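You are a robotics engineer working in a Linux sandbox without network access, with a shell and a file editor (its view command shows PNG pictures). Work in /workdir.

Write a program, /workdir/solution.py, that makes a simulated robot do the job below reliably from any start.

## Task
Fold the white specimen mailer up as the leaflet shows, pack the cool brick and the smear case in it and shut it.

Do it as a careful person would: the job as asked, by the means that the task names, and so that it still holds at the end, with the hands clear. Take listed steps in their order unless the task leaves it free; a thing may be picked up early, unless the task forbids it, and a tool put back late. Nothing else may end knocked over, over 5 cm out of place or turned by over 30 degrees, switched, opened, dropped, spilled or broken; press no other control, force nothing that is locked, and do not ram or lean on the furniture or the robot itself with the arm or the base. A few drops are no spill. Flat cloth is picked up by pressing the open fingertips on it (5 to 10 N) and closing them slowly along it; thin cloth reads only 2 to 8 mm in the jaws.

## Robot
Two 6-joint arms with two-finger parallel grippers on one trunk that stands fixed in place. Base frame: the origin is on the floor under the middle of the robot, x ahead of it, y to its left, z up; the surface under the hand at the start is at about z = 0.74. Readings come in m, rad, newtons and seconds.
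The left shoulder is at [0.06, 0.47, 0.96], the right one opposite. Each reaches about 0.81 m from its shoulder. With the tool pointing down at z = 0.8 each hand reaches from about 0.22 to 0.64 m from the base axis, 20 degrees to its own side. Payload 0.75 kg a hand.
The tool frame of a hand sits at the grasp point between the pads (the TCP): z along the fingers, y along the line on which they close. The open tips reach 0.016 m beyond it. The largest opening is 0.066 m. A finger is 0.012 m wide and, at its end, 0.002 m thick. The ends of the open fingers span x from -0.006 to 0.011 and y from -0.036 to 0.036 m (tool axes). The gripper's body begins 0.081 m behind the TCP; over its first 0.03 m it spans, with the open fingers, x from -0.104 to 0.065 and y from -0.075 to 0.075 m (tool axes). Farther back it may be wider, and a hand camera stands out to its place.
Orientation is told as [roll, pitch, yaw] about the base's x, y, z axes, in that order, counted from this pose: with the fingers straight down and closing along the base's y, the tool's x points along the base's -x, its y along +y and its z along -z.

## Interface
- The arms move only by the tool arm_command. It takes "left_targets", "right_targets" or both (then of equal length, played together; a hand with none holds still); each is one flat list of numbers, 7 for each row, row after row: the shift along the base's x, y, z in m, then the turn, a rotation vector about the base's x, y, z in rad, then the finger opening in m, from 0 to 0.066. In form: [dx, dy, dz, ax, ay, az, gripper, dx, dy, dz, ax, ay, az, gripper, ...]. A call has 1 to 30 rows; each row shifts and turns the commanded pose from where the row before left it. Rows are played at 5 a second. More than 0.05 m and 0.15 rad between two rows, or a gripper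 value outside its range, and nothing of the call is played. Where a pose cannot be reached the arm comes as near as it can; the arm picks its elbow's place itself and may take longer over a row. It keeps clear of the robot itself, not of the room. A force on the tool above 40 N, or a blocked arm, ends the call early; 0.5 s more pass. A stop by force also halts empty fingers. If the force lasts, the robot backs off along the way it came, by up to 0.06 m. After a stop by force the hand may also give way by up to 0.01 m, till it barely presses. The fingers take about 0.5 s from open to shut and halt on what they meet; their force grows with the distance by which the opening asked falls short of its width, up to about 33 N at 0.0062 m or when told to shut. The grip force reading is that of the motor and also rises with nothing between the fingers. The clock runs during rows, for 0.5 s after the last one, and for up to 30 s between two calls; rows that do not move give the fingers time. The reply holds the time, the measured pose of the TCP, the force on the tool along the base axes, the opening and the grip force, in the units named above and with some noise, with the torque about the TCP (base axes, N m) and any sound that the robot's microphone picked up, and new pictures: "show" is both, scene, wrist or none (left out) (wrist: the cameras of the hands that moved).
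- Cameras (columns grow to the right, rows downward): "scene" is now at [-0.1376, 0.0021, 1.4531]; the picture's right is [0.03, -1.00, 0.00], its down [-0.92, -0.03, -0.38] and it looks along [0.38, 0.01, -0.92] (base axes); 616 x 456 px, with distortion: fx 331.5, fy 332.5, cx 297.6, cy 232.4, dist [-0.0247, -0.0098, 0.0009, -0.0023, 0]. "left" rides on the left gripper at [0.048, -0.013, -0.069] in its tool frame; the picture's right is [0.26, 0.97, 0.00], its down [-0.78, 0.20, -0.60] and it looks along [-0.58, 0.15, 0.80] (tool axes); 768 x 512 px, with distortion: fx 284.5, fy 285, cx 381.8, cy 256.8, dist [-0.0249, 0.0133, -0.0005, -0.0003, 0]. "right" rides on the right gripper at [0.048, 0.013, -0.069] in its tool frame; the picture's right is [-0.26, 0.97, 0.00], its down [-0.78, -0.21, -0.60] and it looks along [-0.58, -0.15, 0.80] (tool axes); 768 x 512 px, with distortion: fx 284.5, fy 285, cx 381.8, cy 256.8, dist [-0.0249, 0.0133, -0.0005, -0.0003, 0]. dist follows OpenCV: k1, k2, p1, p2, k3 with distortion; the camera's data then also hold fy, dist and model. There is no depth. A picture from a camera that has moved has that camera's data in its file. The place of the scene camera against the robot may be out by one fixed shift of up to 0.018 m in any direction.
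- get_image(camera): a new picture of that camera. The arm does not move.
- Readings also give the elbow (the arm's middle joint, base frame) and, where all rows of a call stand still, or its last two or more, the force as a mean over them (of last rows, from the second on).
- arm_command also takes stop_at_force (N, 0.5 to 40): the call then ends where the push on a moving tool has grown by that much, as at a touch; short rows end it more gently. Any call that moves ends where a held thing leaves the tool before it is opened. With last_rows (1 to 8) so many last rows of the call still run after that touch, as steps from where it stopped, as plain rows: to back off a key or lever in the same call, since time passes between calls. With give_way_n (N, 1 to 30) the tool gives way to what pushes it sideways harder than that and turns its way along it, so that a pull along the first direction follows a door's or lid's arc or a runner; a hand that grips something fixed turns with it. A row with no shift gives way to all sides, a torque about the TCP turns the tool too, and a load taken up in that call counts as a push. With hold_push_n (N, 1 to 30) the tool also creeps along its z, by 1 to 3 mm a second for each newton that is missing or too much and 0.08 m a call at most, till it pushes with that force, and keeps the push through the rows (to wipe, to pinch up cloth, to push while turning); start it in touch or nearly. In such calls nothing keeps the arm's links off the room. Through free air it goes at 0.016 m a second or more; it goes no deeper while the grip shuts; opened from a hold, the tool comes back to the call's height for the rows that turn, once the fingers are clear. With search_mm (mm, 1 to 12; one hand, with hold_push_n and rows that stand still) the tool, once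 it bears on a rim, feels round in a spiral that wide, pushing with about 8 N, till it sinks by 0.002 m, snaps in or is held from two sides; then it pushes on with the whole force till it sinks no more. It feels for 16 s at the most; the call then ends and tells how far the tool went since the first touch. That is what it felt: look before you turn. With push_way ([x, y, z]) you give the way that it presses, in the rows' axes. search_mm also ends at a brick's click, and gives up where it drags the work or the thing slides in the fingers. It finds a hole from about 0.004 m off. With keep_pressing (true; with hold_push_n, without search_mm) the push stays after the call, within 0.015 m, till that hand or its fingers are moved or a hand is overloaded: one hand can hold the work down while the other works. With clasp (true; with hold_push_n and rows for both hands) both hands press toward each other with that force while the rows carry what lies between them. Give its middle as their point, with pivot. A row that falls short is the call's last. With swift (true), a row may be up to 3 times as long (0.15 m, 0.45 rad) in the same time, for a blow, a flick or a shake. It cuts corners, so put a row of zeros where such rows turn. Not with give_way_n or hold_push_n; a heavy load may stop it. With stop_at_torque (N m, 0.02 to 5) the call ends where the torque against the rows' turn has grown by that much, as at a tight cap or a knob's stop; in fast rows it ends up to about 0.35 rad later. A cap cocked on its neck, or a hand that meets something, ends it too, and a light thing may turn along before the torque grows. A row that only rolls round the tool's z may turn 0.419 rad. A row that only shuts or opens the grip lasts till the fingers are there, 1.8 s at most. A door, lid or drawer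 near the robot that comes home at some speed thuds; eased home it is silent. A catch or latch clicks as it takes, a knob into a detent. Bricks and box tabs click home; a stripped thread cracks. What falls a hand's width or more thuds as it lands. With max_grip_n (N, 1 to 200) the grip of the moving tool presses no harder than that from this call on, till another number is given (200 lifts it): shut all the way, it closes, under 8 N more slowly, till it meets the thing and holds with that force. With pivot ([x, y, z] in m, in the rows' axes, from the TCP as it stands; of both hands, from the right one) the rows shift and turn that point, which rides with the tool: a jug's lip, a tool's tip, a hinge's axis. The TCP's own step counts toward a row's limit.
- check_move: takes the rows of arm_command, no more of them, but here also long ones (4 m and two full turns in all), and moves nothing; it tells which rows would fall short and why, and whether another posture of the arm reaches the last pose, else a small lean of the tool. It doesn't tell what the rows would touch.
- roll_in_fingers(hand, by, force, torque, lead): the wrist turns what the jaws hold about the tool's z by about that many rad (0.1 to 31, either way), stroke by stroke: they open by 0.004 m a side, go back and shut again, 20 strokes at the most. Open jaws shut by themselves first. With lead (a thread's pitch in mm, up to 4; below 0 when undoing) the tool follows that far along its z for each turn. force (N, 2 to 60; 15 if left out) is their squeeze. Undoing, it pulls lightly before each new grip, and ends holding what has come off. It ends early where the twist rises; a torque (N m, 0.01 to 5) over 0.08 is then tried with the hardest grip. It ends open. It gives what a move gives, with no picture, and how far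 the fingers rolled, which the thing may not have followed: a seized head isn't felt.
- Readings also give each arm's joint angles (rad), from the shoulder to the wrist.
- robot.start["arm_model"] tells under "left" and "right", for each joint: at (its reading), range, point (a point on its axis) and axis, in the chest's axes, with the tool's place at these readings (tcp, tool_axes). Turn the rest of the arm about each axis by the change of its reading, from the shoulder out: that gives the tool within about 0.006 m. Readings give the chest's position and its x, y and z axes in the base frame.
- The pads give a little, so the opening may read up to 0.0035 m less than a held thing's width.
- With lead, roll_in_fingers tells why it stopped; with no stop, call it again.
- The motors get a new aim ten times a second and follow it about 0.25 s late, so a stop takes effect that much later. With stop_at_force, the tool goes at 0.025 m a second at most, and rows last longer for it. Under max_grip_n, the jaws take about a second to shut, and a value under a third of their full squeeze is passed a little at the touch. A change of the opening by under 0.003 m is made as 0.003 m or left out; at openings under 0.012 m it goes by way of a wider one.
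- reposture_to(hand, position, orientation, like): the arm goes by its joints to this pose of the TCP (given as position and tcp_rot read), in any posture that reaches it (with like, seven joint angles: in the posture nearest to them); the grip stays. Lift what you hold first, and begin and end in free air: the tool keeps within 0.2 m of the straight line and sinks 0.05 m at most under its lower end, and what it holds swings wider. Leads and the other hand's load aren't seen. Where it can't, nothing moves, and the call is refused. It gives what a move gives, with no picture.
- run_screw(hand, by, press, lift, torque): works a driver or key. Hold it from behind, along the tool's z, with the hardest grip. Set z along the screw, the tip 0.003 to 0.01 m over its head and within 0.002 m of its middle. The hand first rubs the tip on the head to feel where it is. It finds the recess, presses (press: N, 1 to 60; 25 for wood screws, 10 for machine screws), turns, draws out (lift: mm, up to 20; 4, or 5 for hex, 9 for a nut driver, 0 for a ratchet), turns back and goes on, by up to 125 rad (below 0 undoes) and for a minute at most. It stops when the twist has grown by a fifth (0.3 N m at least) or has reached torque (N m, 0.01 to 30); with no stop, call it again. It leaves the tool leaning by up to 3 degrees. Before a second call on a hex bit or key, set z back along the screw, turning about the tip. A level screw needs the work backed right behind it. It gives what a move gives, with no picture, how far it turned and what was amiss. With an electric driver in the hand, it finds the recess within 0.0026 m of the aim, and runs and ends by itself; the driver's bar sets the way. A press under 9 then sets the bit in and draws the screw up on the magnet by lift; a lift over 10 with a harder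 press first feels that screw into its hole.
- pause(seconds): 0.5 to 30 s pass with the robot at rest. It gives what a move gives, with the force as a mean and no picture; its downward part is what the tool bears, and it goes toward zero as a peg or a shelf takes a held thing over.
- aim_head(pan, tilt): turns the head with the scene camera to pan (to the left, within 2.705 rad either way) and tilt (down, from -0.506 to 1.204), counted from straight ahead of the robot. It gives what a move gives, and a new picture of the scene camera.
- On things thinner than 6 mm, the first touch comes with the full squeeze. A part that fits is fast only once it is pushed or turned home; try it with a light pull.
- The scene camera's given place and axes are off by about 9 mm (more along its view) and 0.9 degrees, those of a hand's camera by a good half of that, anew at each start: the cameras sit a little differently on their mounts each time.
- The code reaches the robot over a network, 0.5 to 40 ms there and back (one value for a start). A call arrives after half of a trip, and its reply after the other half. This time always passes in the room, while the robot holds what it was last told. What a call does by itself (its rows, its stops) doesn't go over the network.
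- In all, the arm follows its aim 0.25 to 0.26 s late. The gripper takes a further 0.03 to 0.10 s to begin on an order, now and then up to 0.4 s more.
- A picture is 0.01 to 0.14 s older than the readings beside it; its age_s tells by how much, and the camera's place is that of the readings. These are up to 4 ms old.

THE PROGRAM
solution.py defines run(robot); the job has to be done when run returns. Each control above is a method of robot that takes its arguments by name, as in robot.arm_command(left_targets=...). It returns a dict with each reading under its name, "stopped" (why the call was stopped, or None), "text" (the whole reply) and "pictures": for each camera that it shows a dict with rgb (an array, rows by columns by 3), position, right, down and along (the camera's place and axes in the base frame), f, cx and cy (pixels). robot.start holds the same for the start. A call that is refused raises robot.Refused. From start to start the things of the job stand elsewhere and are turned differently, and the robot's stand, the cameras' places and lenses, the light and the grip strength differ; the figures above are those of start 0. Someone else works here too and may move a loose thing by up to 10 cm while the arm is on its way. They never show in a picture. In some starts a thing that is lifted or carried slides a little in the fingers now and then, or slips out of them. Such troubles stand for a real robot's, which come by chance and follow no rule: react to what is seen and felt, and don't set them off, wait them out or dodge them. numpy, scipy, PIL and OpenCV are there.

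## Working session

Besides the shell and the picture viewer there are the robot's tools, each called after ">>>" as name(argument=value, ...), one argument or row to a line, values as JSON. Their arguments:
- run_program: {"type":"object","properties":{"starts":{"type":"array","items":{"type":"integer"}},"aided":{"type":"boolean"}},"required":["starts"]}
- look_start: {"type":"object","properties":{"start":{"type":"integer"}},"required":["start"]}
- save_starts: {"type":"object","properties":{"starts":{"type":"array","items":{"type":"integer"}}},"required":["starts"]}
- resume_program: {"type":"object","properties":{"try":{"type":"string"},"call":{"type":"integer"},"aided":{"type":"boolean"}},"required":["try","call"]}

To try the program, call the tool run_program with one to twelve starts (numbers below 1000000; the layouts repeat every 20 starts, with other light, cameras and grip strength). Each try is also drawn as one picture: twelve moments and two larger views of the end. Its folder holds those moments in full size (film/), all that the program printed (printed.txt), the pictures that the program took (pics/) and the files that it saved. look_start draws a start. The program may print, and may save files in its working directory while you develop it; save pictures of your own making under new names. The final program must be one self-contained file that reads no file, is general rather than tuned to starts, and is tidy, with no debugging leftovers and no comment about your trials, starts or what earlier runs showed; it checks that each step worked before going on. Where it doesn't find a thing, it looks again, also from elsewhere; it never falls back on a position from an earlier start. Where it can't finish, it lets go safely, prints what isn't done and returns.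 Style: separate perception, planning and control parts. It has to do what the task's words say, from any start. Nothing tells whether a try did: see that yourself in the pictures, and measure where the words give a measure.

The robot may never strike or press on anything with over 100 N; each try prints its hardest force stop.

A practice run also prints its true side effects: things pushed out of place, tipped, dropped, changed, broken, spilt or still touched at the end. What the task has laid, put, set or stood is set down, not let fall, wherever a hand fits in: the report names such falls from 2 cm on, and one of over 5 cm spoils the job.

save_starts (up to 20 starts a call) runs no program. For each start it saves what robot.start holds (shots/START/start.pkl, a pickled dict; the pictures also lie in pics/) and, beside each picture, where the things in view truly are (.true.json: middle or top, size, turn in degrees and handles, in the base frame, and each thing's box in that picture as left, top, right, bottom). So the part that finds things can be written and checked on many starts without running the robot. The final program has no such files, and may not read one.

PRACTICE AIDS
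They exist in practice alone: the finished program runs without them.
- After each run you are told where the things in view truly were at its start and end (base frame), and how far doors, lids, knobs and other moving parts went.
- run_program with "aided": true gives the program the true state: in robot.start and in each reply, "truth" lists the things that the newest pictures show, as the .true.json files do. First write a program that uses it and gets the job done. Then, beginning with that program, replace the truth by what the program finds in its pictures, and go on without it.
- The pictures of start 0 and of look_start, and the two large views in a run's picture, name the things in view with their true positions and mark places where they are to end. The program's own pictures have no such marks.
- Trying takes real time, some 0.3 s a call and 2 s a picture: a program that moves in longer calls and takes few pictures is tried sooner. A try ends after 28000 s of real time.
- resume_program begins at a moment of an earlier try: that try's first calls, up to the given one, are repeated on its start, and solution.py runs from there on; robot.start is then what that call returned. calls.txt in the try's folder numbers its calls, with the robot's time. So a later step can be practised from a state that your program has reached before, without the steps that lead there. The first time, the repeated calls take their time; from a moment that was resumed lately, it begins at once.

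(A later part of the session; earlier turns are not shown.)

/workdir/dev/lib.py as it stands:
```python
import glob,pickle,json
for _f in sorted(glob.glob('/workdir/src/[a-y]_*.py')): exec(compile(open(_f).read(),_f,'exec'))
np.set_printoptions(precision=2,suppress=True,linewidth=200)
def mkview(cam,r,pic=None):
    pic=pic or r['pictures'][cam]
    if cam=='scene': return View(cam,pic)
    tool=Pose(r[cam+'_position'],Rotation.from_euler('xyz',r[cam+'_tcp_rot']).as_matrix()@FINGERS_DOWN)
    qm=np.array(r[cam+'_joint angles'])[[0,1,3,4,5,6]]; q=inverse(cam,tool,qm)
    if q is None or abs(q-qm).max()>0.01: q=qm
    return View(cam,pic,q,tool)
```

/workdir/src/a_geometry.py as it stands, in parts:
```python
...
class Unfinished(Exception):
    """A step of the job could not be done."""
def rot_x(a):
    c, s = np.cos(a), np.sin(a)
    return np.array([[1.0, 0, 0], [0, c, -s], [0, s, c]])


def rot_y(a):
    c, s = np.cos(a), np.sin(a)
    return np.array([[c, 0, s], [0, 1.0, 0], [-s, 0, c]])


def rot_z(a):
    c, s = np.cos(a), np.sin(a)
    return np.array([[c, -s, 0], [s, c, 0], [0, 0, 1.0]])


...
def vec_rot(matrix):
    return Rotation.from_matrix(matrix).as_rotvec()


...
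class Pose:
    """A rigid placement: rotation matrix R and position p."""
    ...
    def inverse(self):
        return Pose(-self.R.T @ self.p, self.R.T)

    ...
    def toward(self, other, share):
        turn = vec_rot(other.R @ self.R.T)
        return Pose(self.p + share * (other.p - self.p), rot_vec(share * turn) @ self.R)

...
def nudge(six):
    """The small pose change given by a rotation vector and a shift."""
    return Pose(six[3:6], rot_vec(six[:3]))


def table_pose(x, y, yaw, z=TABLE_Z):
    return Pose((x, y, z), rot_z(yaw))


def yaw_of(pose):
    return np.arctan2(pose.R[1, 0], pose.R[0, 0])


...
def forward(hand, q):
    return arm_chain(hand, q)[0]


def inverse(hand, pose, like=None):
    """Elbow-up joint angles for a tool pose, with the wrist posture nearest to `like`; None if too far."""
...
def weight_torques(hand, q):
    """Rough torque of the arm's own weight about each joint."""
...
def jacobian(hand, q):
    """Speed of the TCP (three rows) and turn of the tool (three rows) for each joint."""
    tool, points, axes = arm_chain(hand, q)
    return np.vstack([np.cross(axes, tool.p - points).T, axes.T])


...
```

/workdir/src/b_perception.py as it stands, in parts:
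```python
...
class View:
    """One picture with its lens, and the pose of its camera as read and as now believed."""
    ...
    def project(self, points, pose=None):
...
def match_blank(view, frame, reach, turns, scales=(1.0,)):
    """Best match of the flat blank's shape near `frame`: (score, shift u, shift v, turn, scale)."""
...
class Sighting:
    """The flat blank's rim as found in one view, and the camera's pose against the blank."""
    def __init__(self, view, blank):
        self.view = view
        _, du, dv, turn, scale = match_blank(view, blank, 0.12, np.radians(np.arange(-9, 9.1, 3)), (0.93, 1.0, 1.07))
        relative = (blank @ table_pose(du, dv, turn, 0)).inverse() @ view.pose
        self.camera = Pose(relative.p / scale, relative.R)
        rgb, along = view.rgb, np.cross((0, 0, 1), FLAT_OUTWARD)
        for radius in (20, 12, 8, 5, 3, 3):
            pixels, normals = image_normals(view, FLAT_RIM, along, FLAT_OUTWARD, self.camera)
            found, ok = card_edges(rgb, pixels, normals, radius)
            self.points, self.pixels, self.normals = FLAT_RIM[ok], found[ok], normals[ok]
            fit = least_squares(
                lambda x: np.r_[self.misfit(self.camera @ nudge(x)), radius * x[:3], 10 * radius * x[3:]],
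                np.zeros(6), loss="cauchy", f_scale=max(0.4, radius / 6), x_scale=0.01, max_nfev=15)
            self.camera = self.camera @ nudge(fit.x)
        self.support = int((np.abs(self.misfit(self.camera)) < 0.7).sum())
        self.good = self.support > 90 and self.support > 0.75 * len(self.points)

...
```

```bash
cd /workdir; cat > /tmp/j.py <<'E'
exec(open('/workdir/dev/lib.py').read())
im=np.full((1080,1800,3),255,np.uint8)
for ri,run in enumerate(sorted(glob.glob('runs/005*'))):
 log=pickle.load(open(run+'/log.pkl','rb'))
 for hi,h in enumerate(('left','right')):
    err=[];G=[];D=[];S=[];TA=[]
    pq=None
    for c,r,st in log:
        qm=np.array(r[h+'_joint angles'])[[0,1,3,4,5,6]]; q=inverse(h,Pose(r[h+'_position'],Rotation.from_euler('xyz',r[h+'_tcp_rot']).as_matrix()@FINGERS_DOWN),qm); qc=inverse(h,Pose(*c[h]),q)
        err.append(q-qc); G.append(weight_torques(h,q)); D.append(q-pq if pq is not None else q*0); pq=q; S.append(st); TA.append(jacobian(h,q).T@np.r_[r[h+'_contact_force'],r[h+'_torque']])
    err,G,D,S,TA=map(np.array,(err,G,D,S,TA))
    for i in range(6):
        m=(abs(D[:,i])>0.006)&(S<0.02); X2=np.c_[np.sign(D[m,i]),np.sign(D[m,i])*abs(G[m,i]),G[m,i],np.ones(m.sum())]; k2=np.linalg.lstsq(X2,err[m,i]*1000,rcond=None)[0]
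        k3=np.linalg.lstsq(X2,TA[m,i],rcond=None)[0]
        print(run,h,i,m.sum(),k2,'res %.1f'%np.std(X2@k2-err[m,i]*1000),'G %.2f'%G[:,i].mean(),'tau',k3,'%.2f'%np.std(X2@k3-TA[m,i]))
        y0=90+180*(ri*2+hi); cv2.line(im,(0,y0),(1800,y0),(200,200,200))
        for a,b,d,s in zip(G[:,i]-G[:,i].mean() if i in(1,2,3,4) else np.linspace(-1,1,len(G)),err[:,i],D[:,i],S): cv2.circle(im,(int(150+300*i+a*(120 if i not in (3,4) else 200)),int(y0-b*3000)),2,(0,0,255) if d>0.004 else (255,0,0) if d<-0.004 else (0,150,0),-1 if s<0.02 else 1)
cv2.imwrite('/tmp/a.png',im)
E
python3 /tmp/j.py
```

```text
runs/005_start1 left 0 132 [-2.88  0.    0.   -2.79] res 2.3 G 0.00 tau [-0.04  0.    0.    0.  ] 0.26
runs/005_start1 left 1 105 [-3.98 -1.36  2.49  0.37] res 2.0 G 7.12 tau [-0.49  0.05  0.03  0.02] 0.33
runs/005_start1 left 2 139 [-5.92 -0.27  1.33  2.32] res 3.5 G 3.31 tau [ 0.02 -0.34  0.02 -0.1 ] 0.37
runs/005_start1 left 3 57 [-2.76 -0.11 16.18  4.51] res 3.1 G -0.13 tau [-0.04  0.43  0.17  0.02] 0.10
runs/005_start1 left 4 130 [-4.83  2.07  0.55  0.72] res 3.2 G -0.01 tau [ 0.17 -0.02  0.08 -0.08] 0.70
runs/005_start1 left 5 142 [-3.26 -0.   -0.   -3.82] res 4.2 G -0.00 tau [ 0.01 -0.   -0.   -0.  ] 0.03
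runs/005_start1 right 0 128 [-2.82  0.    0.   -0.05] res 1.5 G 0.00 tau [-0.07  0.    0.    0.01] 0.28
runs/005_start1 right 1 94 [-2.72 -1.49  2.98 -2.18] res 2.0 G 7.23 tau [-1.79  0.21  0.12 -0.72] 0.38
runs/005_start1 right 2 130 [-3.   -1.25 -1.81 10.88] res 3.5 G 3.31 tau [ 0.8  -0.54  0.02 -0.14] 0.40
runs/005_start1 right 3 64 [-3.46  0.39 18.27  1.43] res 2.6 G -0.13 tau [-0.01  0.2   0.03  0.01] 0.10
runs/005_start1 right 4 151 [-3.02 -3.72  1.15  0.83] res 3.1 G -0.01 tau [ 0.33 -0.85  0.24 -0.17] 0.61
runs/005_start1 right 5 132 [-2.72 -0.   -0.   -0.09] res 3.4 G -0.00 tau [ 0.01 -0.   -0.   -0.  ] 0.03
runs/005_start12 left 0 129 [-2.49  0.    0.   -2.86] res 2.3 G 0.00 tau [-0.04  0.    0.   -0.01] 0.27
runs/005_start12 left 1 108 [-0.44 -1.77  2.99 -3.53] res 2.7 G 7.12 tau [-0.79  0.1   0.01  0.17] 0.39
runs/005_start12 left 2 138 [-3.   -1.55  1.22  2.97] res 3.9 G 3.31 tau [ 0.2  -0.43  0.16 -0.54] 0.39
runs/005_start12 left 3 60 [-1.92 -1.53 30.91  5.75] res 3.0 G -0.13 tau [-0.05  0.57  0.04 -0.02] 0.11
runs/005_start12 left 4 128 [-3.94 -3.35  6.13 -0.54] res 3.3 G -0.01 tau [ 0.25 -0.11  0.15 -0.09] 0.73
runs/005_start12 left 5 138 [-3.1   0.   -0.   -3.42] res 3.7 G -0.00 tau [ 0.01  0.   -0.   -0.01] 0.03
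runs/005_start12 right 0 130 [-2.16  0.    0.    0.13] res 1.8 G 0.00 tau [-0.05  0.    0.   -0.05] 0.30
runs/005_start12 right 1 97 [-7.15 -0.97  3.63 -7.35] res 2.4 G 7.23 tau [-2.2   0.27  0.07 -0.3 ] 0.44
runs/005_start12 right 2 129 [-4.83 -0.71 -6.43 26.4 ] res 4.1 G 3.31 tau [ 0.78 -0.57 -0.07  0.21] 0.39
runs/005_start12 right 3 65 [-1.17 -5.77 -4.32 -1.83] res 3.2 G -0.13 tau [-0.02  0.23  0.11 -0.01] 0.10
runs/005_start12 right 4 153 [-2.38 -6.83  7.07  0.9 ] res 3.7 G -0.01 tau [ 0.36 -0.81  0.24 -0.12] 0.62
runs/005_start12 right 5 131 [-3.39 -0.    0.   -0.72] res 4.4 G -0.00 tau [ 0.01  0.   -0.    0.  ] 0.03
runs/005_start2 left 0 131 [-2.37  0.    0.   -2.51] res 2.0 G 0.00 tau [-0.03  0.    0.   -0.01] 0.30
runs/005_start2 left 1 107 [-5.65 -1.13  2.14  3.03] res 1.5 G 7.12 tau [-1.37  0.19  0.01  0.17] 0.35
runs/005_start2 left 2 137 [-5.74 -0.82  2.29 -0.62] res 2.5 G 3.31 tau [ 0.36 -0.51  0.01 -0.05] 0.38
runs/005_start2 left 3 60 [-1.83 -3.26  8.59  2.31] res 3.9 G -0.13 tau [-0.07  0.73  0.15  0.02] 0.11
runs/005_start2 left 4 126 [-3.88 -1.65 -2.96  0.02] res 2.5 G -0.01 tau [ 0.26 -0.04  0.14 -0.08] 0.79
runs/005_start2 left 5 139 [-3.32 -0.   -0.   -2.26] res 4.8 G -0.00 tau [ 0.01 -0.   -0.   -0.  ] 0.02
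runs/005_start2 right 0 132 [-2.51  0.    0.   -0.19] res 1.4 G 0.00 tau [-0.08  0.    0.   -0.07] 0.30
runs/005_start2 right 1 88 [-3.19 -1.51  2.03  4.92] res 2.1 G 7.23 tau [-2.36  0.29  0.07 -0.34] 0.51
runs/005_start2 right 2 128 [-2.98 -1.41  2.23 -2.39] res 2.9 G 3.31 tau [ 0.92 -0.64  0.1  -0.39] 0.42
runs/005_start2 right 3 68 [-2.61 -2.37 10.73 -0.47] res 4.0 G -0.13 tau [-0.03  0.17  0.02 -0.01] 0.12
runs/005_start2 right 4 147 [-3.53 -4.47  4.24  1.53] res 2.6 G -0.01 tau [ 0.34 -0.66  0.32 -0.16] 0.70
runs/005_start2 right 5 132 [-3.49  0.    0.    0.16] res 4.4 G -0.00 tau [ 0.01 -0.   -0.   -0.  ] 0.03
```

View /tmp/a.png

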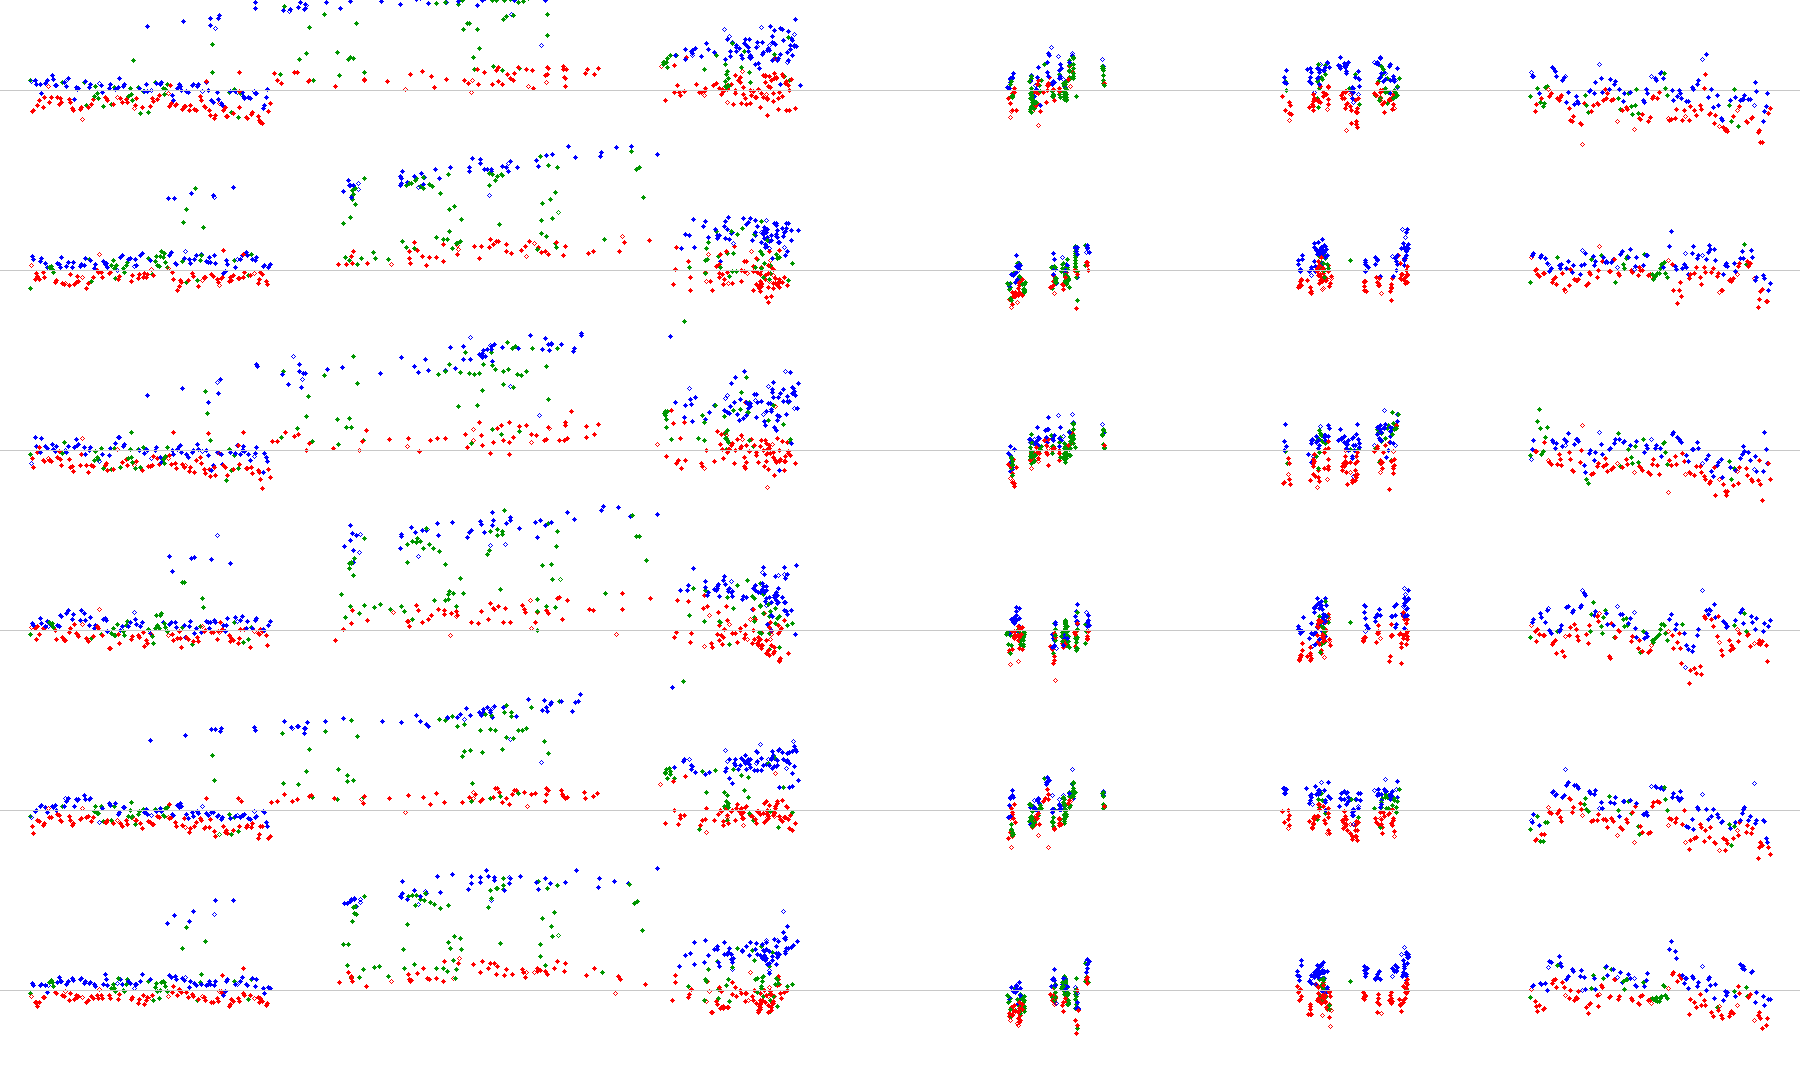

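```bash
cd /workdir/src && python3 - <<'E'
s=open('b_perception.py').read()
i=s.index('        self.support = int(')
s=s[:i]+'''        misfit = self.misfit(self.camera)
        close = np.abs(misfit) < 0.7
        self.good = close.sum() > max(90, 0.75 * len(misfit))
        slopes = np.array([(self.misfit(self.camera @ nudge(1e-5 * e)) - misfit)[close] / 1e-5 for e in np.eye(6)])
        doubt = np.linalg.inv(slopes @ slopes.T / 0.7 ** 2 + np.eye(6)) + np.diag([0.0012] * 3 + [0.0003] * 3) ** 2
        self.weights = np.linalg.cholesky(np.linalg.inv(doubt)).T

    def misfit(self, camera):
        return ((self.view.project(self.points, camera) - self.pixels) * self.normals).sum(1)

    def disagreement(self, camera):
        """How far another camera pose is from the sighted one, in units of what is to be expected."""
        change = self.camera.inverse() @ camera
        return self.weights @ np.r_[cv2.Rodrigues(change.R)[0][:, 0], change.p]


class Calibration:
    """What the readings miss: each arm's joint offsets, and how each camera sits on its mount."""

    SPREAD = np.r_[[0.03, 0.015, 0.015, 0.06, 0.06, 0.06], [0.007] * 3, [0.004] * 3]

    def __init__(self):
        self.values = {"left": np.zeros(12), "right": np.zeros(12), "scene": np.zeros(6)}

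    def offsets(self, hand):
        return self.values[hand][:6]

    def camera_pose(self, view, values=None):
        own = (values or self.values)[view.camera]
        if view.camera == "scene":
            return view.read @ nudge(own)
        return forward(view.camera, view.joints + own[:6]) @ view.mount @ nudge(own[6:])

    def solve(self, sightings, blank):
        """Fits it all to sightings of the blank lying still: the blank's pose, and each sighting's strain."""
        def unpack(x):
            return {"left": x[:12], "right": x[12:24], "scene": x[24:30]}, blank @ table_pose(*x[30:34])

        def strains(x):
            values, pose = unpack(x)
            return np.array([s.disagreement(pose.inverse() @ self.camera_pose(s.view, values)) for s in sightings])

        spread = np.r_[self.SPREAD, self.SPREAD, [0.015] * 3, [0.012] * 3, 0.05, 0.05, 0.1, 0.0005]
        x, trust = np.zeros(len(spread)), np.ones(len(sightings))
        for _ in range(4):
            x = least_squares(lambda y: np.r_[(strains(y) * trust[:, None]).ravel(), y / spread], x,
                              x_scale=spread, max_nfev=8).x
            strain = np.sqrt((strains(x) ** 2).mean(1))
            trust = 1 / np.sqrt(1 + (strain / 1.5) ** 2)
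        self.values, pose = unpack(x)
        return pose, strain
'''
open('b_perception.py','w').write(s)
E
cat > c_control.py <<'E'


# ======================================================================================
# Control
# ======================================================================================

MOVING_JOINTS = [0, 1, 3, 4, 5, 6]


class Arm:
    """One soft arm: where it is, what it was last told, and how far its joints trail their command."""

    SAG = np.array([0, 2.6, 2.0, 0, 3.0, 0]) * 1e-3            # rad for each N m of weight
    DRAG = np.array([2.5, 3.2, 4.0, 2.6, 3.6, 3.2]) * 1e-3     # rad, against the joint's motion
    DRAG_BY_LOAD = np.array([0, 1.4, 1.05, 0, 0, 0]) * 1e-3

    def __init__(self, hand, reply):
        self.hand = hand
        self.read(reply)
        self.aim = self.reading
        self.grip = OPEN
        self.sense = np.zeros(6)
        self.bias = self.SAG * weight_torques(hand, self.joints)

    def read(self, reply):
        def value(name):
            return np.array(reply[f"{self.hand}_{name}"], float)

        self.reading = Pose(value("position"), Rotation.from_euler("xyz", value("tcp_rot")).as_matrix() @ FINGERS_DOWN)
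        coarse = value("joint angles")[MOVING_JOINTS]
        off = forward(self.hand, coarse)
        error = np.r_[(self.reading.p - off.p) / 0.1e-3, vec_rot(self.reading.R @ off.R.T) / 0.5e-3]
        slopes = jacobian(self.hand, coarse) / np.array([0.1e-3] * 3 + [0.5e-3] * 3)[:, None]
        self.joints = coarse + np.linalg.solve(slopes.T @ slopes + np.eye(6) / 1.5e-3 ** 2, slopes.T @ error)
        self.width, self.force = float(value("width")), value("contact_force")

    def lead(self, q, sense):
        """How far the command must be ahead of joint angles q that are moving in that sense."""
        load = weight_torques(self.hand, q)
        return self.bias - self.SAG * load + (self.DRAG + self.DRAG_BY_LOAD * np.abs(load)) * sense

    def commands(self, joint_path):
        """The aims that make the joints follow the path."""
        aims, turning_point = [], self.joints.copy()
        self.travel = np.zeros(6)
        for q in joint_path:
            moved = q - turning_point
            going = (np.abs(moved) > 1.2e-3) | (moved * self.sense > 0)
            sense = np.where(going, np.sign(moved), self.sense)
            self.travel = np.where(sense == self.sense, self.travel, 0) + np.abs(moved) * going
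            turning_point, self.sense = np.where(going, q, turning_point), sense
            aims.append(forward(self.hand, q + self.lead(q, self.sense)))
        return aims

    def learn(self):
        """After a move through free air, takes up what the model of the joints missed."""
        told = inverse(self.hand, self.aim, self.joints)
        if told is not None and abs(self.joints[4]) > 0.15:
            missed = told - self.joints - self.lead(self.joints, self.sense)
            self.bias = self.bias + np.where(self.travel > 4e-3, 0.6, 0.35) * np.clip(missed, -0.02, 0.02)


class Rig:
    """The robot's two arms and its cameras, in true coordinates."""

    def __init__(self, robot):
        self.robot = robot
        self.reply = robot.start
        self.calibration = Calibration()
        self.arms = {hand: Arm(hand, robot.start) for hand in HANDS}
        self.sounds = ""

    def take(self, reply):
        self.reply = reply
        for arm in self.arms.values():
            arm.read(reply)

    def joints(self, hand):
        return self.arms[hand].joints + self.calibration.offsets(hand)

    def tool(self, hand):
        return forward(hand, self.joints(hand))

    def look(self, camera):
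        picture = self.robot.get_image(camera=camera)["pictures"][camera]
        arm = self.arms.get(camera)
        view = View(camera, picture, arm.joints, arm.reading) if arm else View(camera, picture)
        view.pose = self.calibration.camera_pose(view)
        return view

    def solve_path(self, hand, poses):
        path, q = [], self.joints(hand)
        for pose in poses:
            q = inverse(hand, pose, q)
            if q is None:
                raise Unfinished(f"the {hand} hand cannot reach {np.round(pose.p, 3)}")
            path.append(q)
        return path

    def play(self, joint_paths, grips=None, free=True, **options):
        """Plays paths of true joint angles, one entry a row; `grips` holds an opening or one for each row."""
        count = max(len(path) for path in joint_paths.values())
        rows = {}
        for hand, path in joint_paths.items():
            arm = self.arms[hand]
            path = [q - self.calibration.offsets(hand) for q in path]
            grip = np.atleast_1d((grips or {}).get(hand, arm.grip))
            aims = arm.commands(path)
            rows[hand] = [(aims[min(k, len(aims) - 1)], grip[min(k, len(grip) - 1)]) for k in range(count)]
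        rows = self.within_limits(rows)
        for first in range(0, len(next(iter(rows.values()))), 30):
            if not self.send({hand: part[first:first + 30] for hand, part in rows.items()}, options):
                return False
        if free is not False:
            for hand in (joint_paths if free is True else free):
                self.arms[hand].learn()
        return True

    def within_limits(self, rows):
        """Splits rows that are too long for the robot."""
        split = {hand: [] for hand in rows}
        before = {hand: self.arms[hand].aim for hand in rows}
        for step in zip(*rows.values()):
            step = dict(zip(rows, step))
            parts = max(int(np.max(np.divide(before[hand].gap(aim), (0.048, 0.145)))) + 1
                        for hand, (aim, _) in step.items())
            for hand, (aim, grip) in step.items():
                split[hand] += [(before[hand].toward(aim, (k + 1) / parts), grip) for k in range(parts)]
                before[hand] = aim
        return split

    def send(self, rows, options):
        targets = {}
        for hand, part in rows.items():
            arm, flat = self.arms[hand], []
            for aim, grip in part:
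                arm.grip = float(np.clip(grip, 0, OPEN))
                flat += [*(aim.p - arm.aim.p), *vec_rot(aim.R @ arm.aim.R.T), arm.grip]
                arm.aim = aim
            targets[f"{hand}_targets"] = [float(x) for x in flat]
        self.take(self.robot.arm_command(show="none", **targets, **options))
        text = self.reply["text"]
        for hand in rows:
            if self.reply["stopped"] or f"{hand} hand out of reach" in text:
                self.arms[hand].aim, self.arms[hand].sense = self.arms[hand].reading, np.zeros(6)
        return not self.reply["stopped"] and "out of reach" not in text

    def follow(self, paths, grips=None, step=4 * MM, free=False, **options):
        """Leads the hands in straight lines through their lists of poses, in step with each other."""
        dense = {hand: [] for hand in paths}
        openings = {hand: [] for hand in paths}
        before = {hand: self.tool(hand) for hand in paths}
        for k in range(max(len(path) for path in paths.values())):
            goals = {hand: path[min(k, len(path) - 1)] for hand, path in paths.items()}
            parts = max(int(np.max(np.divide(before[hand].gap(goal), (step, min(0.13, 9 * step))))) + 1
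                        for hand, goal in goals.items())
            for hand, goal in goals.items():
                dense[hand] += [before[hand].toward(goal, (j + 1) / parts) for j in range(parts)]
                grip = np.atleast_1d((grips or {}).get(hand, self.arms[hand].grip))
                openings[hand] += [grip[min(k, len(grip) - 1)]] * parts
            before = goals
        return self.play({hand: self.solve_path(hand, dense[hand]) for hand in paths}, openings, free, **options)

    def travel(self, goals, grips=None):
        """Swings the hands through free air to their goals, joint by joint."""
        ends = {hand: self.solve_path(hand, [goal])[0] for hand, goal in goals.items()}
        starts = {hand: self.joints(hand) for hand in goals}
        count = 3 + int(max(np.max(np.abs(ends[hand] - starts[hand]) / (0.05, 0.06, 0.08, 0.12, 0.1, 0.12))
                            for hand in goals))
        shares = np.sin(np.linspace(0, np.pi / 2, count + 1)[1:]) * 0.4 + np.linspace(0, 1, count + 1)[1:] * 0.6
        return self.play({hand: [starts[hand] + s * (ends[hand] - starts[hand]) for s in shares] for hand in goals},
                         grips)

    def settle(self, goals, tolerance=1.2 * MM, tries=3):
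        """Creeps the last millimetres to the goals in free air."""
        for _ in range(tries):
            off = {hand: goal for hand, goal in goals.items() if self.tool(hand).gap(goal)[0] > tolerance}
            if not off:
                break
            self.follow({hand: [goal] for hand, goal in off.items()}, step=2 * MM, free=True)

    def grip(self, openings, rows=3, **options):
        self.send({hand: [(self.arms[hand].aim, width)] * rows for hand, width in openings.items()}, options)
E
cat > d_plan.py <<'E'


# ======================================================================================
# Planning
# ======================================================================================

TIP = np.array([4 * MM, 0, 16.5 * MM])


def rpy_pose(position, roll, pitch, yaw):
    return Pose(position, rot_z(yaw) @ rot_y(pitch) @ rot_x(roll) @ FINGERS_DOWN)


def parked(hand):
    return rpy_pose((0.30, 0.40 * SIDE[hand], 1.0), 0, 0, 0)


def hand_pose(point, heading, tilt, spin=0.0, contact=TIP):
    """Tool pose with `contact` (tool frame) at `point`; angles in degrees.

    The fingers lean by `tilt` from straight down so that they point along `heading`.
    At no `spin` they close across that heading, with the camera on the low side.
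    """
    R = rot_z(np.radians(heading)) @ rot_y(-np.radians(tilt)) @ rot_z(np.radians(spin)) @ FINGERS_DOWN
    return Pose(np.asarray(point, float) - R @ contact, R)


def survey_poses(hand, blank):
    """Hand poses from which the camera sees the blank, in postures that differ in every joint."""
    s = SIDE[hand]
    shift = np.clip(s * blank.p[1], -0.02, 0.12)
    spots = [(0.30, 0.10, 0.93, 0, 0, 0.5), (0.33, 0.08, 0.92, -0.6, 0, 0), (0.30, 0.08, 0.84, -0.15, -0.3, -0.3),
             (0.36, 0.24, 0.87, -0.55, 0, -1.57), (0.33, 0.15, 0.96, 0.1, 0.2, -1.57),
             (0.44, 0.17, 0.90, -0.2, 0.3, -2.1), (0.42, 0.11, 0.92, -0.35, 0, -2.8)]
    return [rpy_pose((x, s * (y + shift), z), s * roll, pitch, s * yaw) for x, y, z, roll, pitch, yaw in spots]
E
cat > e_job.py <<'E'


# ======================================================================================
# The job
# ======================================================================================

def find_blank(view):
    middle = table_pose(0.35, 0, 0)
    score, du, dv, turn, _ = match_blank(view, middle, 0.3, np.radians(np.arange(-60, 61, 4)))
    return score, middle @ table_pose(du, dv, turn, 0)


def survey(rig):
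    rig.travel({hand: parked(hand) for hand in HANDS})
    rig.take(rig.robot.aim_head(pan=0.0, tilt=0.95))
    view = rig.look("scene")
    score, blank = find_blank(view)
    sightings = [Sighting(view, blank)]
    for hand in HANDS:
        for pose in survey_poses(hand, blank):
            rig.travel({hand: pose})
            rig.grip({hand: OPEN}, rows=2)
            sightings.append(Sighting(rig.look(hand), blank))
        rig.travel({hand: parked(hand)})
    blank, strain = rig.calibration.solve([s for s in sightings if s.good], blank)
    print(score, [s.good for s in sightings], strain)
    return blank
E
cd /workdir; cat >> dev/lib.py <<'E'
NAMES={'front wall':'front','back wall':'back','tuck flap':'tuck','lid':'lid'}
for _s in HANDS:
    for a,b in (('front ear','front ear'),('back ear','back ear'),('lid wing','wing'),('outer wall','outer'),('wall top','top'),('inner wall','inner')): NAMES[f'{_s} {a}']=f'{_s} {b}'
def truth(reply):
    ang={};other={}
    for t in reply.get('truth',[]):
        n=t['name'].replace('white specimen mailer','').strip()
        if 'now' in t: ang[NAMES[n]]=t['now']
        else: other[n or 'box']=t
    return ang,other
def short(n): return ''.join(w[0] for w in n.split()).upper() if ' ' in n else n
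def tell(rig,tag=''):
    ang,o=truth(rig.reply); b=o.get('box',{})
    extra=[l for l in rig.reply['text'].split('\n') if not l.startswith(('time_s','left_','right_','chest','head')) and 'joints allow' not in l]
    print(f"#{rig.robot.n} {tag}",' '.join(f'{short(k)}={v:.0f}' for k,v in sorted(ang.items()) if abs(v)>0.9),f'n{len(ang)}',[round(x*1000) for x in b.get('centre',[])],b.get('yaw'),b.get('tilt') or '',*extra)
class Counter:
    def __init__(s,r,n=0): s._r=r; s.n=n; s.start=r.start; s.Refused=r.Refused
    def __getattr__(s,k):
        f=getattr(s._r,k)
        def g(**kw): s.n+=1; return f(**kw)
        return g
def save(rig,name,**kw):
    r=rig.robot; rig.robot=None; rep=rig.reply; rig.reply=None
    d=dict(arms={h:dict(vars(a),aim=(a.aim.p,a.aim.R),reading=None) for h,a in rig.arms.items()},cal=rig.calibration.values,n=r.n,kw={k:(('Pose',v.p,v.R) if isinstance(v,Pose) else v) for k,v in kw.items()})
    pickle.dump(d,open(name+'.pkl','wb')); rig.robot=r; rig.reply=rep; print('saved',name,'at call',r.n)
def load(robot,path):
    d=pickle.load(open(path,'rb')); rig=Rig(Counter(robot,d['n'])); rig.calibration.values=d['cal']
    for h,a in rig.arms.items():
        v=d['arms'][h]; a.aim=Pose(*v['aim']); a.grip=v['grip']; a.sense=v['sense']; a.bias=v['bias']
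    return rig,{k:(Pose(*v[1:]) if isinstance(v,tuple) and v[0]=='Pose' else v) for k,v in d['kw'].items()}
E
cat > solution.py <<'E'
exec(open('/workdir/dev/lib.py').read())
def run(robot):
    rig=Rig(Counter(robot))
    blank=survey(rig)
    print(blank.p*1000,np.degrees(yaw_of(blank)))
    for h in HANDS: print(h,np.degrees(rig.calibration.values[h][:9]),rig.calibration.values[h][9:]*1000)
    rig.look('scene'); rig.grip({'left':0,'right':0}); tell(rig)
    save(rig,'s0',blank=blank)
E
python3 - <<'E'
exec(open('/workdir/dev/lib.py').read())
for y in (0,0.12,-0.16):
  for p in survey_poses('left',table_pose(0.33,y,0)): print(inverse('left',p))
E
```

```text
[ 1.    0.34  1.55 -0.    1.26  1.5 ]
[0.8  0.24 1.87 0.66 0.7  0.35]
[ 1.06  0.36  1.89 -0.17  0.57  0.87]
[ 0.52  0.53  1.55  0.26  1.55 -1.13]
[ 0.96  0.31  1.51 -0.2   1.43 -0.58]
[ 0.77  0.71  1.07 -0.24  1.63 -1.29]
[ 0.84  0.9   0.65 -0.14  1.92 -1.99]
[ 0.81  0.05  1.96 -0.    1.14  1.31]
[0.53 0.03 2.16 0.76 0.78 0.02]
[ 0.86  0.12  2.29 -0.07  0.41  0.6 ]
[ 0.27  0.41  1.77  0.14  1.5  -1.35]
[ 0.76  0.02  1.91 -0.22  1.29 -0.75]
[ 0.58  0.45  1.53 -0.29  1.4  -1.41]
[ 0.67  0.52  1.33 -0.18  1.59 -2.1 ]
[ 1.02  0.39  1.46 -0.    1.29  1.52]
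[0.83 0.28 1.8  0.64 0.69 0.41]
[ 1.08  0.41  1.82 -0.18  0.6   0.89]
[ 0.55  0.56  1.5   0.28  1.56 -1.09]
[ 0.99  0.36  1.43 -0.19  1.47 -0.56]
[ 0.79  0.77  0.96 -0.23  1.69 -1.27]
[ 0.86  1.08  0.29 -0.14  2.09 -1.99]
```

>>> run_program(
  starts=[12],
  aided=true,
)

```text
start 12: the program ran to its end; ended at 76 s after 49 calls; force stops 0; side effects: none; picture: runs/006_start12/film.png
truly, at the start (base frame, m): white specimen mailer middle [0.336, 0.004, 0.741], turned -88.0 degrees; cool brick middle [0.305, 0.377, 0.748], turned -115.0 degrees; white specimen mailer inside top [0.34, 0.004, 0.743], turned -88.0 degrees; smear case middle [0.434, -0.285, 0.748], turned 118.0 degrees; white specimen mailer left inner wall middle [0.328, 0.195, 0.741], turned to 0.0 degrees (shut 90.0, open 0.0); white specimen mailer left wall top middle [0.329, 0.164, 0.741], turned to 0.0 degrees (shut 90.0, open 0.0); white specimen mailer left outer wall middle [0.331, 0.131, 0.741], turned to -0.0 degrees (shut 90.0, open 0.0); white specimen mailer left back ear middle [0.415, 0.127, 0.741], turned to 0.0 degrees (shut 90.0, open 0.0); white specimen mailer left front ear middle [0.247, 0.12, 0.741], turned to -0.0 degrees (shut 90.0, open 0.0); white specimen mailer left lid wing middle [0.502, 0.119, 0.741], turned to 0.0 degrees (shut 90.0, open 0.0); white specimen mailer right front ear middle [0.257, -0.119, 0.741], turned to -0.0 degrees (shut 90.0, open 0.0); white specimen mailer back wall middle [0.421, 0.007, 0.741], turned to -0.0 degrees (shut 90.0, open 0.0); white specimen mailer right outer wall middle [0.341, -0.123, 0.741], turned to -0.0 degrees (shut 90.0, open 0.0); white specimen mailer front wall middle [0.251, 0.0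, 0.741], turned to 0.0 degrees (shut 90.0, open 0.0); white specimen mailer right wall top middle [0.342, -0.156, 0.741], turned to 0.0 degrees (shut 90.0, open 0.0); white specimen mailer right inner wall middle [0.344, -0.188, 0.741], turned to 0.0 degrees (shut 90.0, open 0.0)
truly, at the end (base frame, m): white specimen mailer middle [0.336, 0.004, 0.741], turned -88.0 degrees; cool brick middle [0.305, 0.377, 0.748], turned -115.0 degrees; white specimen mailer inside top [0.34, 0.004, 0.743], turned -88.0 degrees; smear case middle [0.434, -0.285, 0.748], turned 118.0 degrees; white specimen mailer left inner wall middle [0.328, 0.195, 0.741], turned to 0.0 degrees (shut 90.0, open 0.0); white specimen mailer right inner wall middle [0.344, -0.188, 0.741], turned to 0.0 degrees (shut 90.0, open 0.0); white specimen mailer left wall top middle [0.329, 0.164, 0.741], turned to 0.0 degrees (shut 90.0, open 0.0); white specimen mailer right wall top middle [0.342, -0.156, 0.741], turned to 0.0 degrees (shut 90.0, open 0.0); white specimen mailer left outer wall middle [0.331, 0.131, 0.741], turned to -0.0 degrees (shut 90.0, open 0.0); white specimen mailer right outer wall middle [0.341, -0.123, 0.741], turned to -0.0 degrees (shut 90.0, open 0.0); white specimen mailer right front ear middle [0.257, -0.119, 0.741], turned to -0.0 degrees (shut 90.0, open 0.0); white specimen mailer left front ear middle [0.247, 0.12, 0.741], turned to -0.0 degrees (shut 90.0, open 0.0); white specimen mailer left back ear middle [0.415, 0.127, 0.741], turned to 0.0 degrees (shut 90.0, open 0.0); white specimen mailer right back ear middle [0.425, -0.112, 0.741], turned to 0.0 degrees (shut 90.0, open 0.0); white specimen mailer left lid wing middle [0.502, 0.119, 0.741], turned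 to 0.0 degrees (shut 90.0, open 0.0)
truly, parts that move: white specimen mailer left inner wall turns from 90 (shut) to 0 (open) degrees: 0 at the start, 0 to 0 on the way, 0 at the end; white specimen mailer left wall top turns from 90 (shut) to 0 (open) degrees: 0 at the start, 0 to 0 on the way, 0 at the end; white specimen mailer left outer wall turns from 90 (shut) to 0 (open) degrees: -0 at the start, -0 to -0 on the way, -0 at the end; white specimen mailer left back ear turns from 90 (shut) to 0 (open) degrees: 0 at the start, 0 to 0 on the way, 0 at the end; white specimen mailer left front ear turns from 90 (shut) to 0 (open) degrees: -0 at the start, -0 to -0 on the way, -0 at the end; white specimen mailer left lid wing turns from 90 (shut) to 0 (open) degrees: 0 at the start, 0 to 0 on the way, 0 at the end; white specimen mailer right front ear turns from 90 (shut) to 0 (open) degrees: -0 at the start, -0 to -0 on the way, -0 at the end; white specimen mailer back wall turns from 90 (shut) to 0 (open) degrees: -0 at the start, -0 to -0 on the way, -0 at the end
0.915659 [np.True_, np.True_, np.True_, np.True_, np.True_, np.True_, np.True_, np.True_, np.True_, np.True_, np.True_, np.True_, np.True_, np.True_, np.True_] [0.12 0.8  0.9  0.36 0.36 0.58 0.78 0.2  0.45 0.77 0.51 0.79 0.68 0.58 0.28]
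[338.08   3.91 740.4 ] 2.264682297223858
left [-0.37 -0.1  -0.05  0.68 -0.22  0.24 -0.46 -0.06 -0.03] [-1.26 -3.3  -0.12]
right [-0.1   0.03 -0.3  -0.09  0.11  1.68 -0.12  0.38  0.37] [-5.24 -2.72 -3.6 ]
#49   n11 [336, 4, 741] -88.0 
saved s0 at call 49
```

```bash
cd /workdir; cat >> dev/lib.py <<'E'
def tip(rig,h,box,c=TIP): return (box.inverse()@rig.tool(h)@c)*1000
def M(*a): return np.array(a,float)*MM
def snap(rig,name,cams=('scene',)):
    ims=[]
    for c in cams:
        v=rig.look(c); im=v.raw[...,::-1]
        if c=='scene': im=cv2.resize(im[60:330,130:490],None,fx=512/270,fy=512/270,interpolation=cv2.INTER_CUBIC)
        else: im=im[::-1,::-1]
        ims.append(im)
    cv2.imwrite(f'v_{rig.robot.n:03d}_{name}.jpg',np.hstack(ims))
E
cat > dev/sheet.py <<'E'
import sys,glob,cv2,numpy as np,os
run=sys.argv[1] if len(sys.argv)>1 and sys.argv[1]!='-' else sorted(glob.glob('/workdir/runs/*'),key=os.path.getmtime)[-1]
fs=sorted(glob.glob(run+'/v_*.jpg'),key=lambda f:int(os.path.basename(f).split('_')[1]))
if len(sys.argv)>2: a,b=map(int,sys.argv[2].split(':')); fs=fs[a:b]
ims=[]
for f in fs:
    im=cv2.imread(f); cv2.putText(im,os.path.basename(f)[2:-4],(5,30),0,1,(0,255,255),2); ims.append(im)
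W=max(i.shape[1] for i in ims); ims=[cv2.copyMakeBorder(i,0,0,0,W-i.shape[1],0) for i in ims]
best=max(range(1,7),key=lambda c:min(1700/(c*W),1300/(512*-(-len(ims)//c))))
while len(ims)%best: ims.append(ims[0]*0)
S=np.vstack([np.hstack(ims[i:i+best]) for i in range(0,len(ims),best)]); k=min(1,1700/S.shape[1],1300/S.shape[0])
cv2.imwrite('/tmp/a.png',cv2.resize(S,None,fx=k,fy=k,interpolation=cv2.INTER_AREA)); print(run,len(fs))
E
cat > solution.py <<'E'
exec(open('/workdir/dev/lib.py').read())
def run(robot):
    rig,kw=load(robot,'/workdir/runs/006_start12/s0.pkl'); B=kw['blank']
    L=lambda *p: B@hand_pose(M(*p),-90,20)
    R=lambda *p: B@hand_pose(M(*p),90,40,90)
    rig.travel({'left':L(0,60,60),'right':R(0,-235,60)})
    rig.follow({'left':[L(0,60,12)],'right':[R(0,-235,10)]},step=0.01,free=True)
    rig.settle({'left':L(0,60,10),'right':R(0,-235,8)})
    rig.look('scene')
    for z in (6,3,0,-3,-6):
        rig.follow({'left':[L(0,60,z)],'right':[R(0,-235,max(z,-3))]},step=0.002)
        print(z,tip(rig,'left',B),rig.arms['left'].force,tip(rig,'right',B),rig.arms['right'].force)
    snap(rig,'down',('scene','right'))
    for v,z in ((-228,-1),(-224,-1),(-221,-1),(-218,-1),(-217,2),(-217,5),(-216,10),(-214,20)):
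        rig.follow({'right':[R(0,v,z)]},step=0.002)
        tell(rig,f"{v},{z} {tip(rig,'right',B)} {rig.arms['right'].force}")
    snap(rig,'up',('scene','right'))
E
```

```text
(no output)
```

>>> resume_program(
  try="runs/006_start12",
  call=49,
  aided=true,
)

```text
start 12: the program ran to its end; ended at 114 s after 24 calls; force stops 1, the hardest at 45 N; side effects: none; picture: runs/007_start12/film.png
truly, at the start (base frame, m): white specimen mailer middle [0.336, 0.004, 0.741], turned -88.0 degrees; cool brick middle [0.305, 0.377, 0.748], turned -115.0 degrees; white specimen mailer inside top [0.34, 0.004, 0.743], turned -88.0 degrees; smear case middle [0.434, -0.285, 0.748], turned 118.0 degrees; white specimen mailer left inner wall middle [0.328, 0.195, 0.741], turned to 0.0 degrees (shut 90.0, open 0.0); white specimen mailer left wall top middle [0.329, 0.164, 0.741], turned to 0.0 degrees (shut 90.0, open 0.0); white specimen mailer left outer wall middle [0.331, 0.131, 0.741], turned to -0.0 degrees (shut 90.0, open 0.0); white specimen mailer left back ear middle [0.415, 0.127, 0.741], turned to 0.0 degrees (shut 90.0, open 0.0); white specimen mailer left front ear middle [0.247, 0.12, 0.741], turned to -0.0 degrees (shut 90.0, open 0.0); white specimen mailer left lid wing middle [0.502, 0.119, 0.741], turned to 0.0 degrees (shut 90.0, open 0.0); white specimen mailer right front ear middle [0.257, -0.119, 0.741], turned to -0.0 degrees (shut 90.0, open 0.0); white specimen mailer back wall middle [0.421, 0.007, 0.741], turned to -0.0 degrees (shut 90.0, open 0.0); white specimen mailer right outer wall middle [0.341, -0.123, 0.741], turned to -0.0 degrees (shut 90.0, open 0.0); white specimen mailer front wall middle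 [0.251, 0.0, 0.741], turned to 0.0 degrees (shut 90.0, open 0.0); white specimen mailer right wall top middle [0.342, -0.156, 0.741], turned to 0.0 degrees (shut 90.0, open 0.0); white specimen mailer right inner wall middle [0.344, -0.188, 0.741], turned to 0.0 degrees (shut 90.0, open 0.0)
truly, at the end (base frame, m): white specimen mailer middle [0.339, 0.004, 0.742], turned -88.0 degrees; cool brick middle [0.305, 0.377, 0.748], turned -115.0 degrees; white specimen mailer inside top [0.343, 0.004, 0.743], turned -88.0 degrees; smear case middle [0.434, -0.285, 0.748], turned 118.0 degrees; white specimen mailer right inner wall middle [0.345, -0.188, 0.742], turned to -0.0 degrees (shut 90.0, open 0.0); white specimen mailer right wall top middle [0.344, -0.156, 0.742], turned to -0.0 degrees (shut 90.0, open 0.0); white specimen mailer left outer wall middle [0.335, 0.131, 0.742], turned to 0.0 degrees (shut 90.0, open 0.0); white specimen mailer right outer wall middle [0.343, -0.124, 0.742], turned to 0.0 degrees (shut 90.0, open 0.0); white specimen mailer front wall middle [0.254, 0.001, 0.742], turned to 0.0 degrees (shut 90.0, open 0.0); white specimen mailer left wall top middle [0.334, 0.163, 0.742], turned to -0.0 degrees (shut 90.0, open 0.0); white specimen mailer back wall middle [0.425, 0.006, 0.741], turned to -0.0 degrees (shut 90.0, open 0.0); white specimen mailer left front ear middle [0.251, 0.121, 0.742], turned to 0.0 degrees (shut 90.0, open 0.0); white specimen mailer left back ear middle [0.419, 0.126, 0.742], turned to 0.0 degrees (shut 90.0, open 0.0); white specimen mailer left inner wall middle [0.333, 0.195, 0.742], turned to -0.0 degrees (shut 90.0, open 0.0); white specimen mailer right front ear middle [0.259, -0.119, 0.742],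 turned to 0.0 degrees (shut 90.0, open 0.0); white specimen mailer right back ear middle [0.427, -0.113, 0.742], turned to 0.0 degrees (shut 90.0, open 0.0)
truly, parts that move: white specimen mailer left inner wall turns from 90 (shut) to 0 (open) degrees: 0 at the start, 0 to 0 on the way, -0 at the end; white specimen mailer left wall top turns from 90 (shut) to 0 (open) degrees: 0 at the start, 0 to 0 on the way, -0 at the end; white specimen mailer left outer wall turns from 90 (shut) to 0 (open) degrees: -0 at the start, -0 to -0 on the way, 0 at the end; white specimen mailer left back ear turns from 90 (shut) to 0 (open) degrees: 0 at the start, 0 to 0 on the way, 0 at the end; white specimen mailer left front ear turns from 90 (shut) to 0 (open) degrees: -0 at the start, -0 to -0 on the way, 0 at the end; white specimen mailer left lid wing turns from 90 (shut) to 0 (open) degrees: 0 at the start, 0 to 0 on the way, 0 at the end; white specimen mailer right front ear turns from 90 (shut) to 0 (open) degrees: -0 at the start, -0 to -0 on the way, 0 at the end; white specimen mailer back wall turns from 90 (shut) to 0 (open) degrees: -0 at the start, -0 to -0 on the way, -0 at the end
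6 [-0.51 58.31  6.4 ] [-2.5  2.2  1. ] [  -0.77 -235.9     5.28] [-2.  -1.2  1.7]
3 [-0.74 58.1   5.2 ] [-3.   3.2  3.9] [  -1.41 -236.12    3.11] [-3.1 -0.9  2.5]
0 [ 1.02 56.03  4.99] [-4.2  5.   9.1] [  -0.41 -235.79    1.  ] [-2.2 -0.8  4.7]
-3 [ 1.78 55.11  4.73] [-0.2  0.5 15.7] [  -0.07 -235.87    0.79] [-8.2 -8.3 19.3]
-6 [ 2.4  54.56  4.76] [-6.2  7.3 18.2] [  -0.07 -235.95    0.79] [-7.3 -5.5 17.2]
#64 -228,-1 [  -0.02 -235.77    0.77] [ -9.6 -13.9  20.3]  n12 [339, 1, 741] -88.0 
#65 -224,-1 [   0.05 -235.71    0.74] [-13.2 -17.3  22.7]  n12 [339, 1, 741] -88.0 
#66 -221,-1 [   0.22 -235.55    0.76] [-14.4 -20.9  27.6]  n12 [339, 1, 741] -88.0 
#67 -218,-1 [   0.93 -234.61    1.04] [0.  1.3 2. ]  n12 [339, 0, 741] -88.0  stops so far: 1, the hardest at 45 N stopped in row 9 (right hand): the force on the tool passed its limit at 45 N (the readings are from after the stop); the commanded pose is now the measured one
#68 -217,2 [   6.48 -230.33    0.91] [-11.  -19.7  24.6]  n12 [339, 0, 741] -88.0  stops so far: 1, the hardest at 45 N
#69 -217,5 [   5.87 -222.63    1.11] [ 0.4 -3.8 -0.2]  n12 [339, 2, 741] -88.0  stops so far: 1, the hardest at 45 N
#70 -216,10 [   3.16 -215.81    8.35] [-0.1  0.1 -2.9]  n12 [339, 4, 742] -88.0  stops so far: 1, the hardest at 45 N
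#71 -214,20 [   3.91 -214.48   16.57] [ 2.8  0.5 -3.7]  n12 [339, 4, 742] -88.0  stops so far: 1, the hardest at 45 N
```

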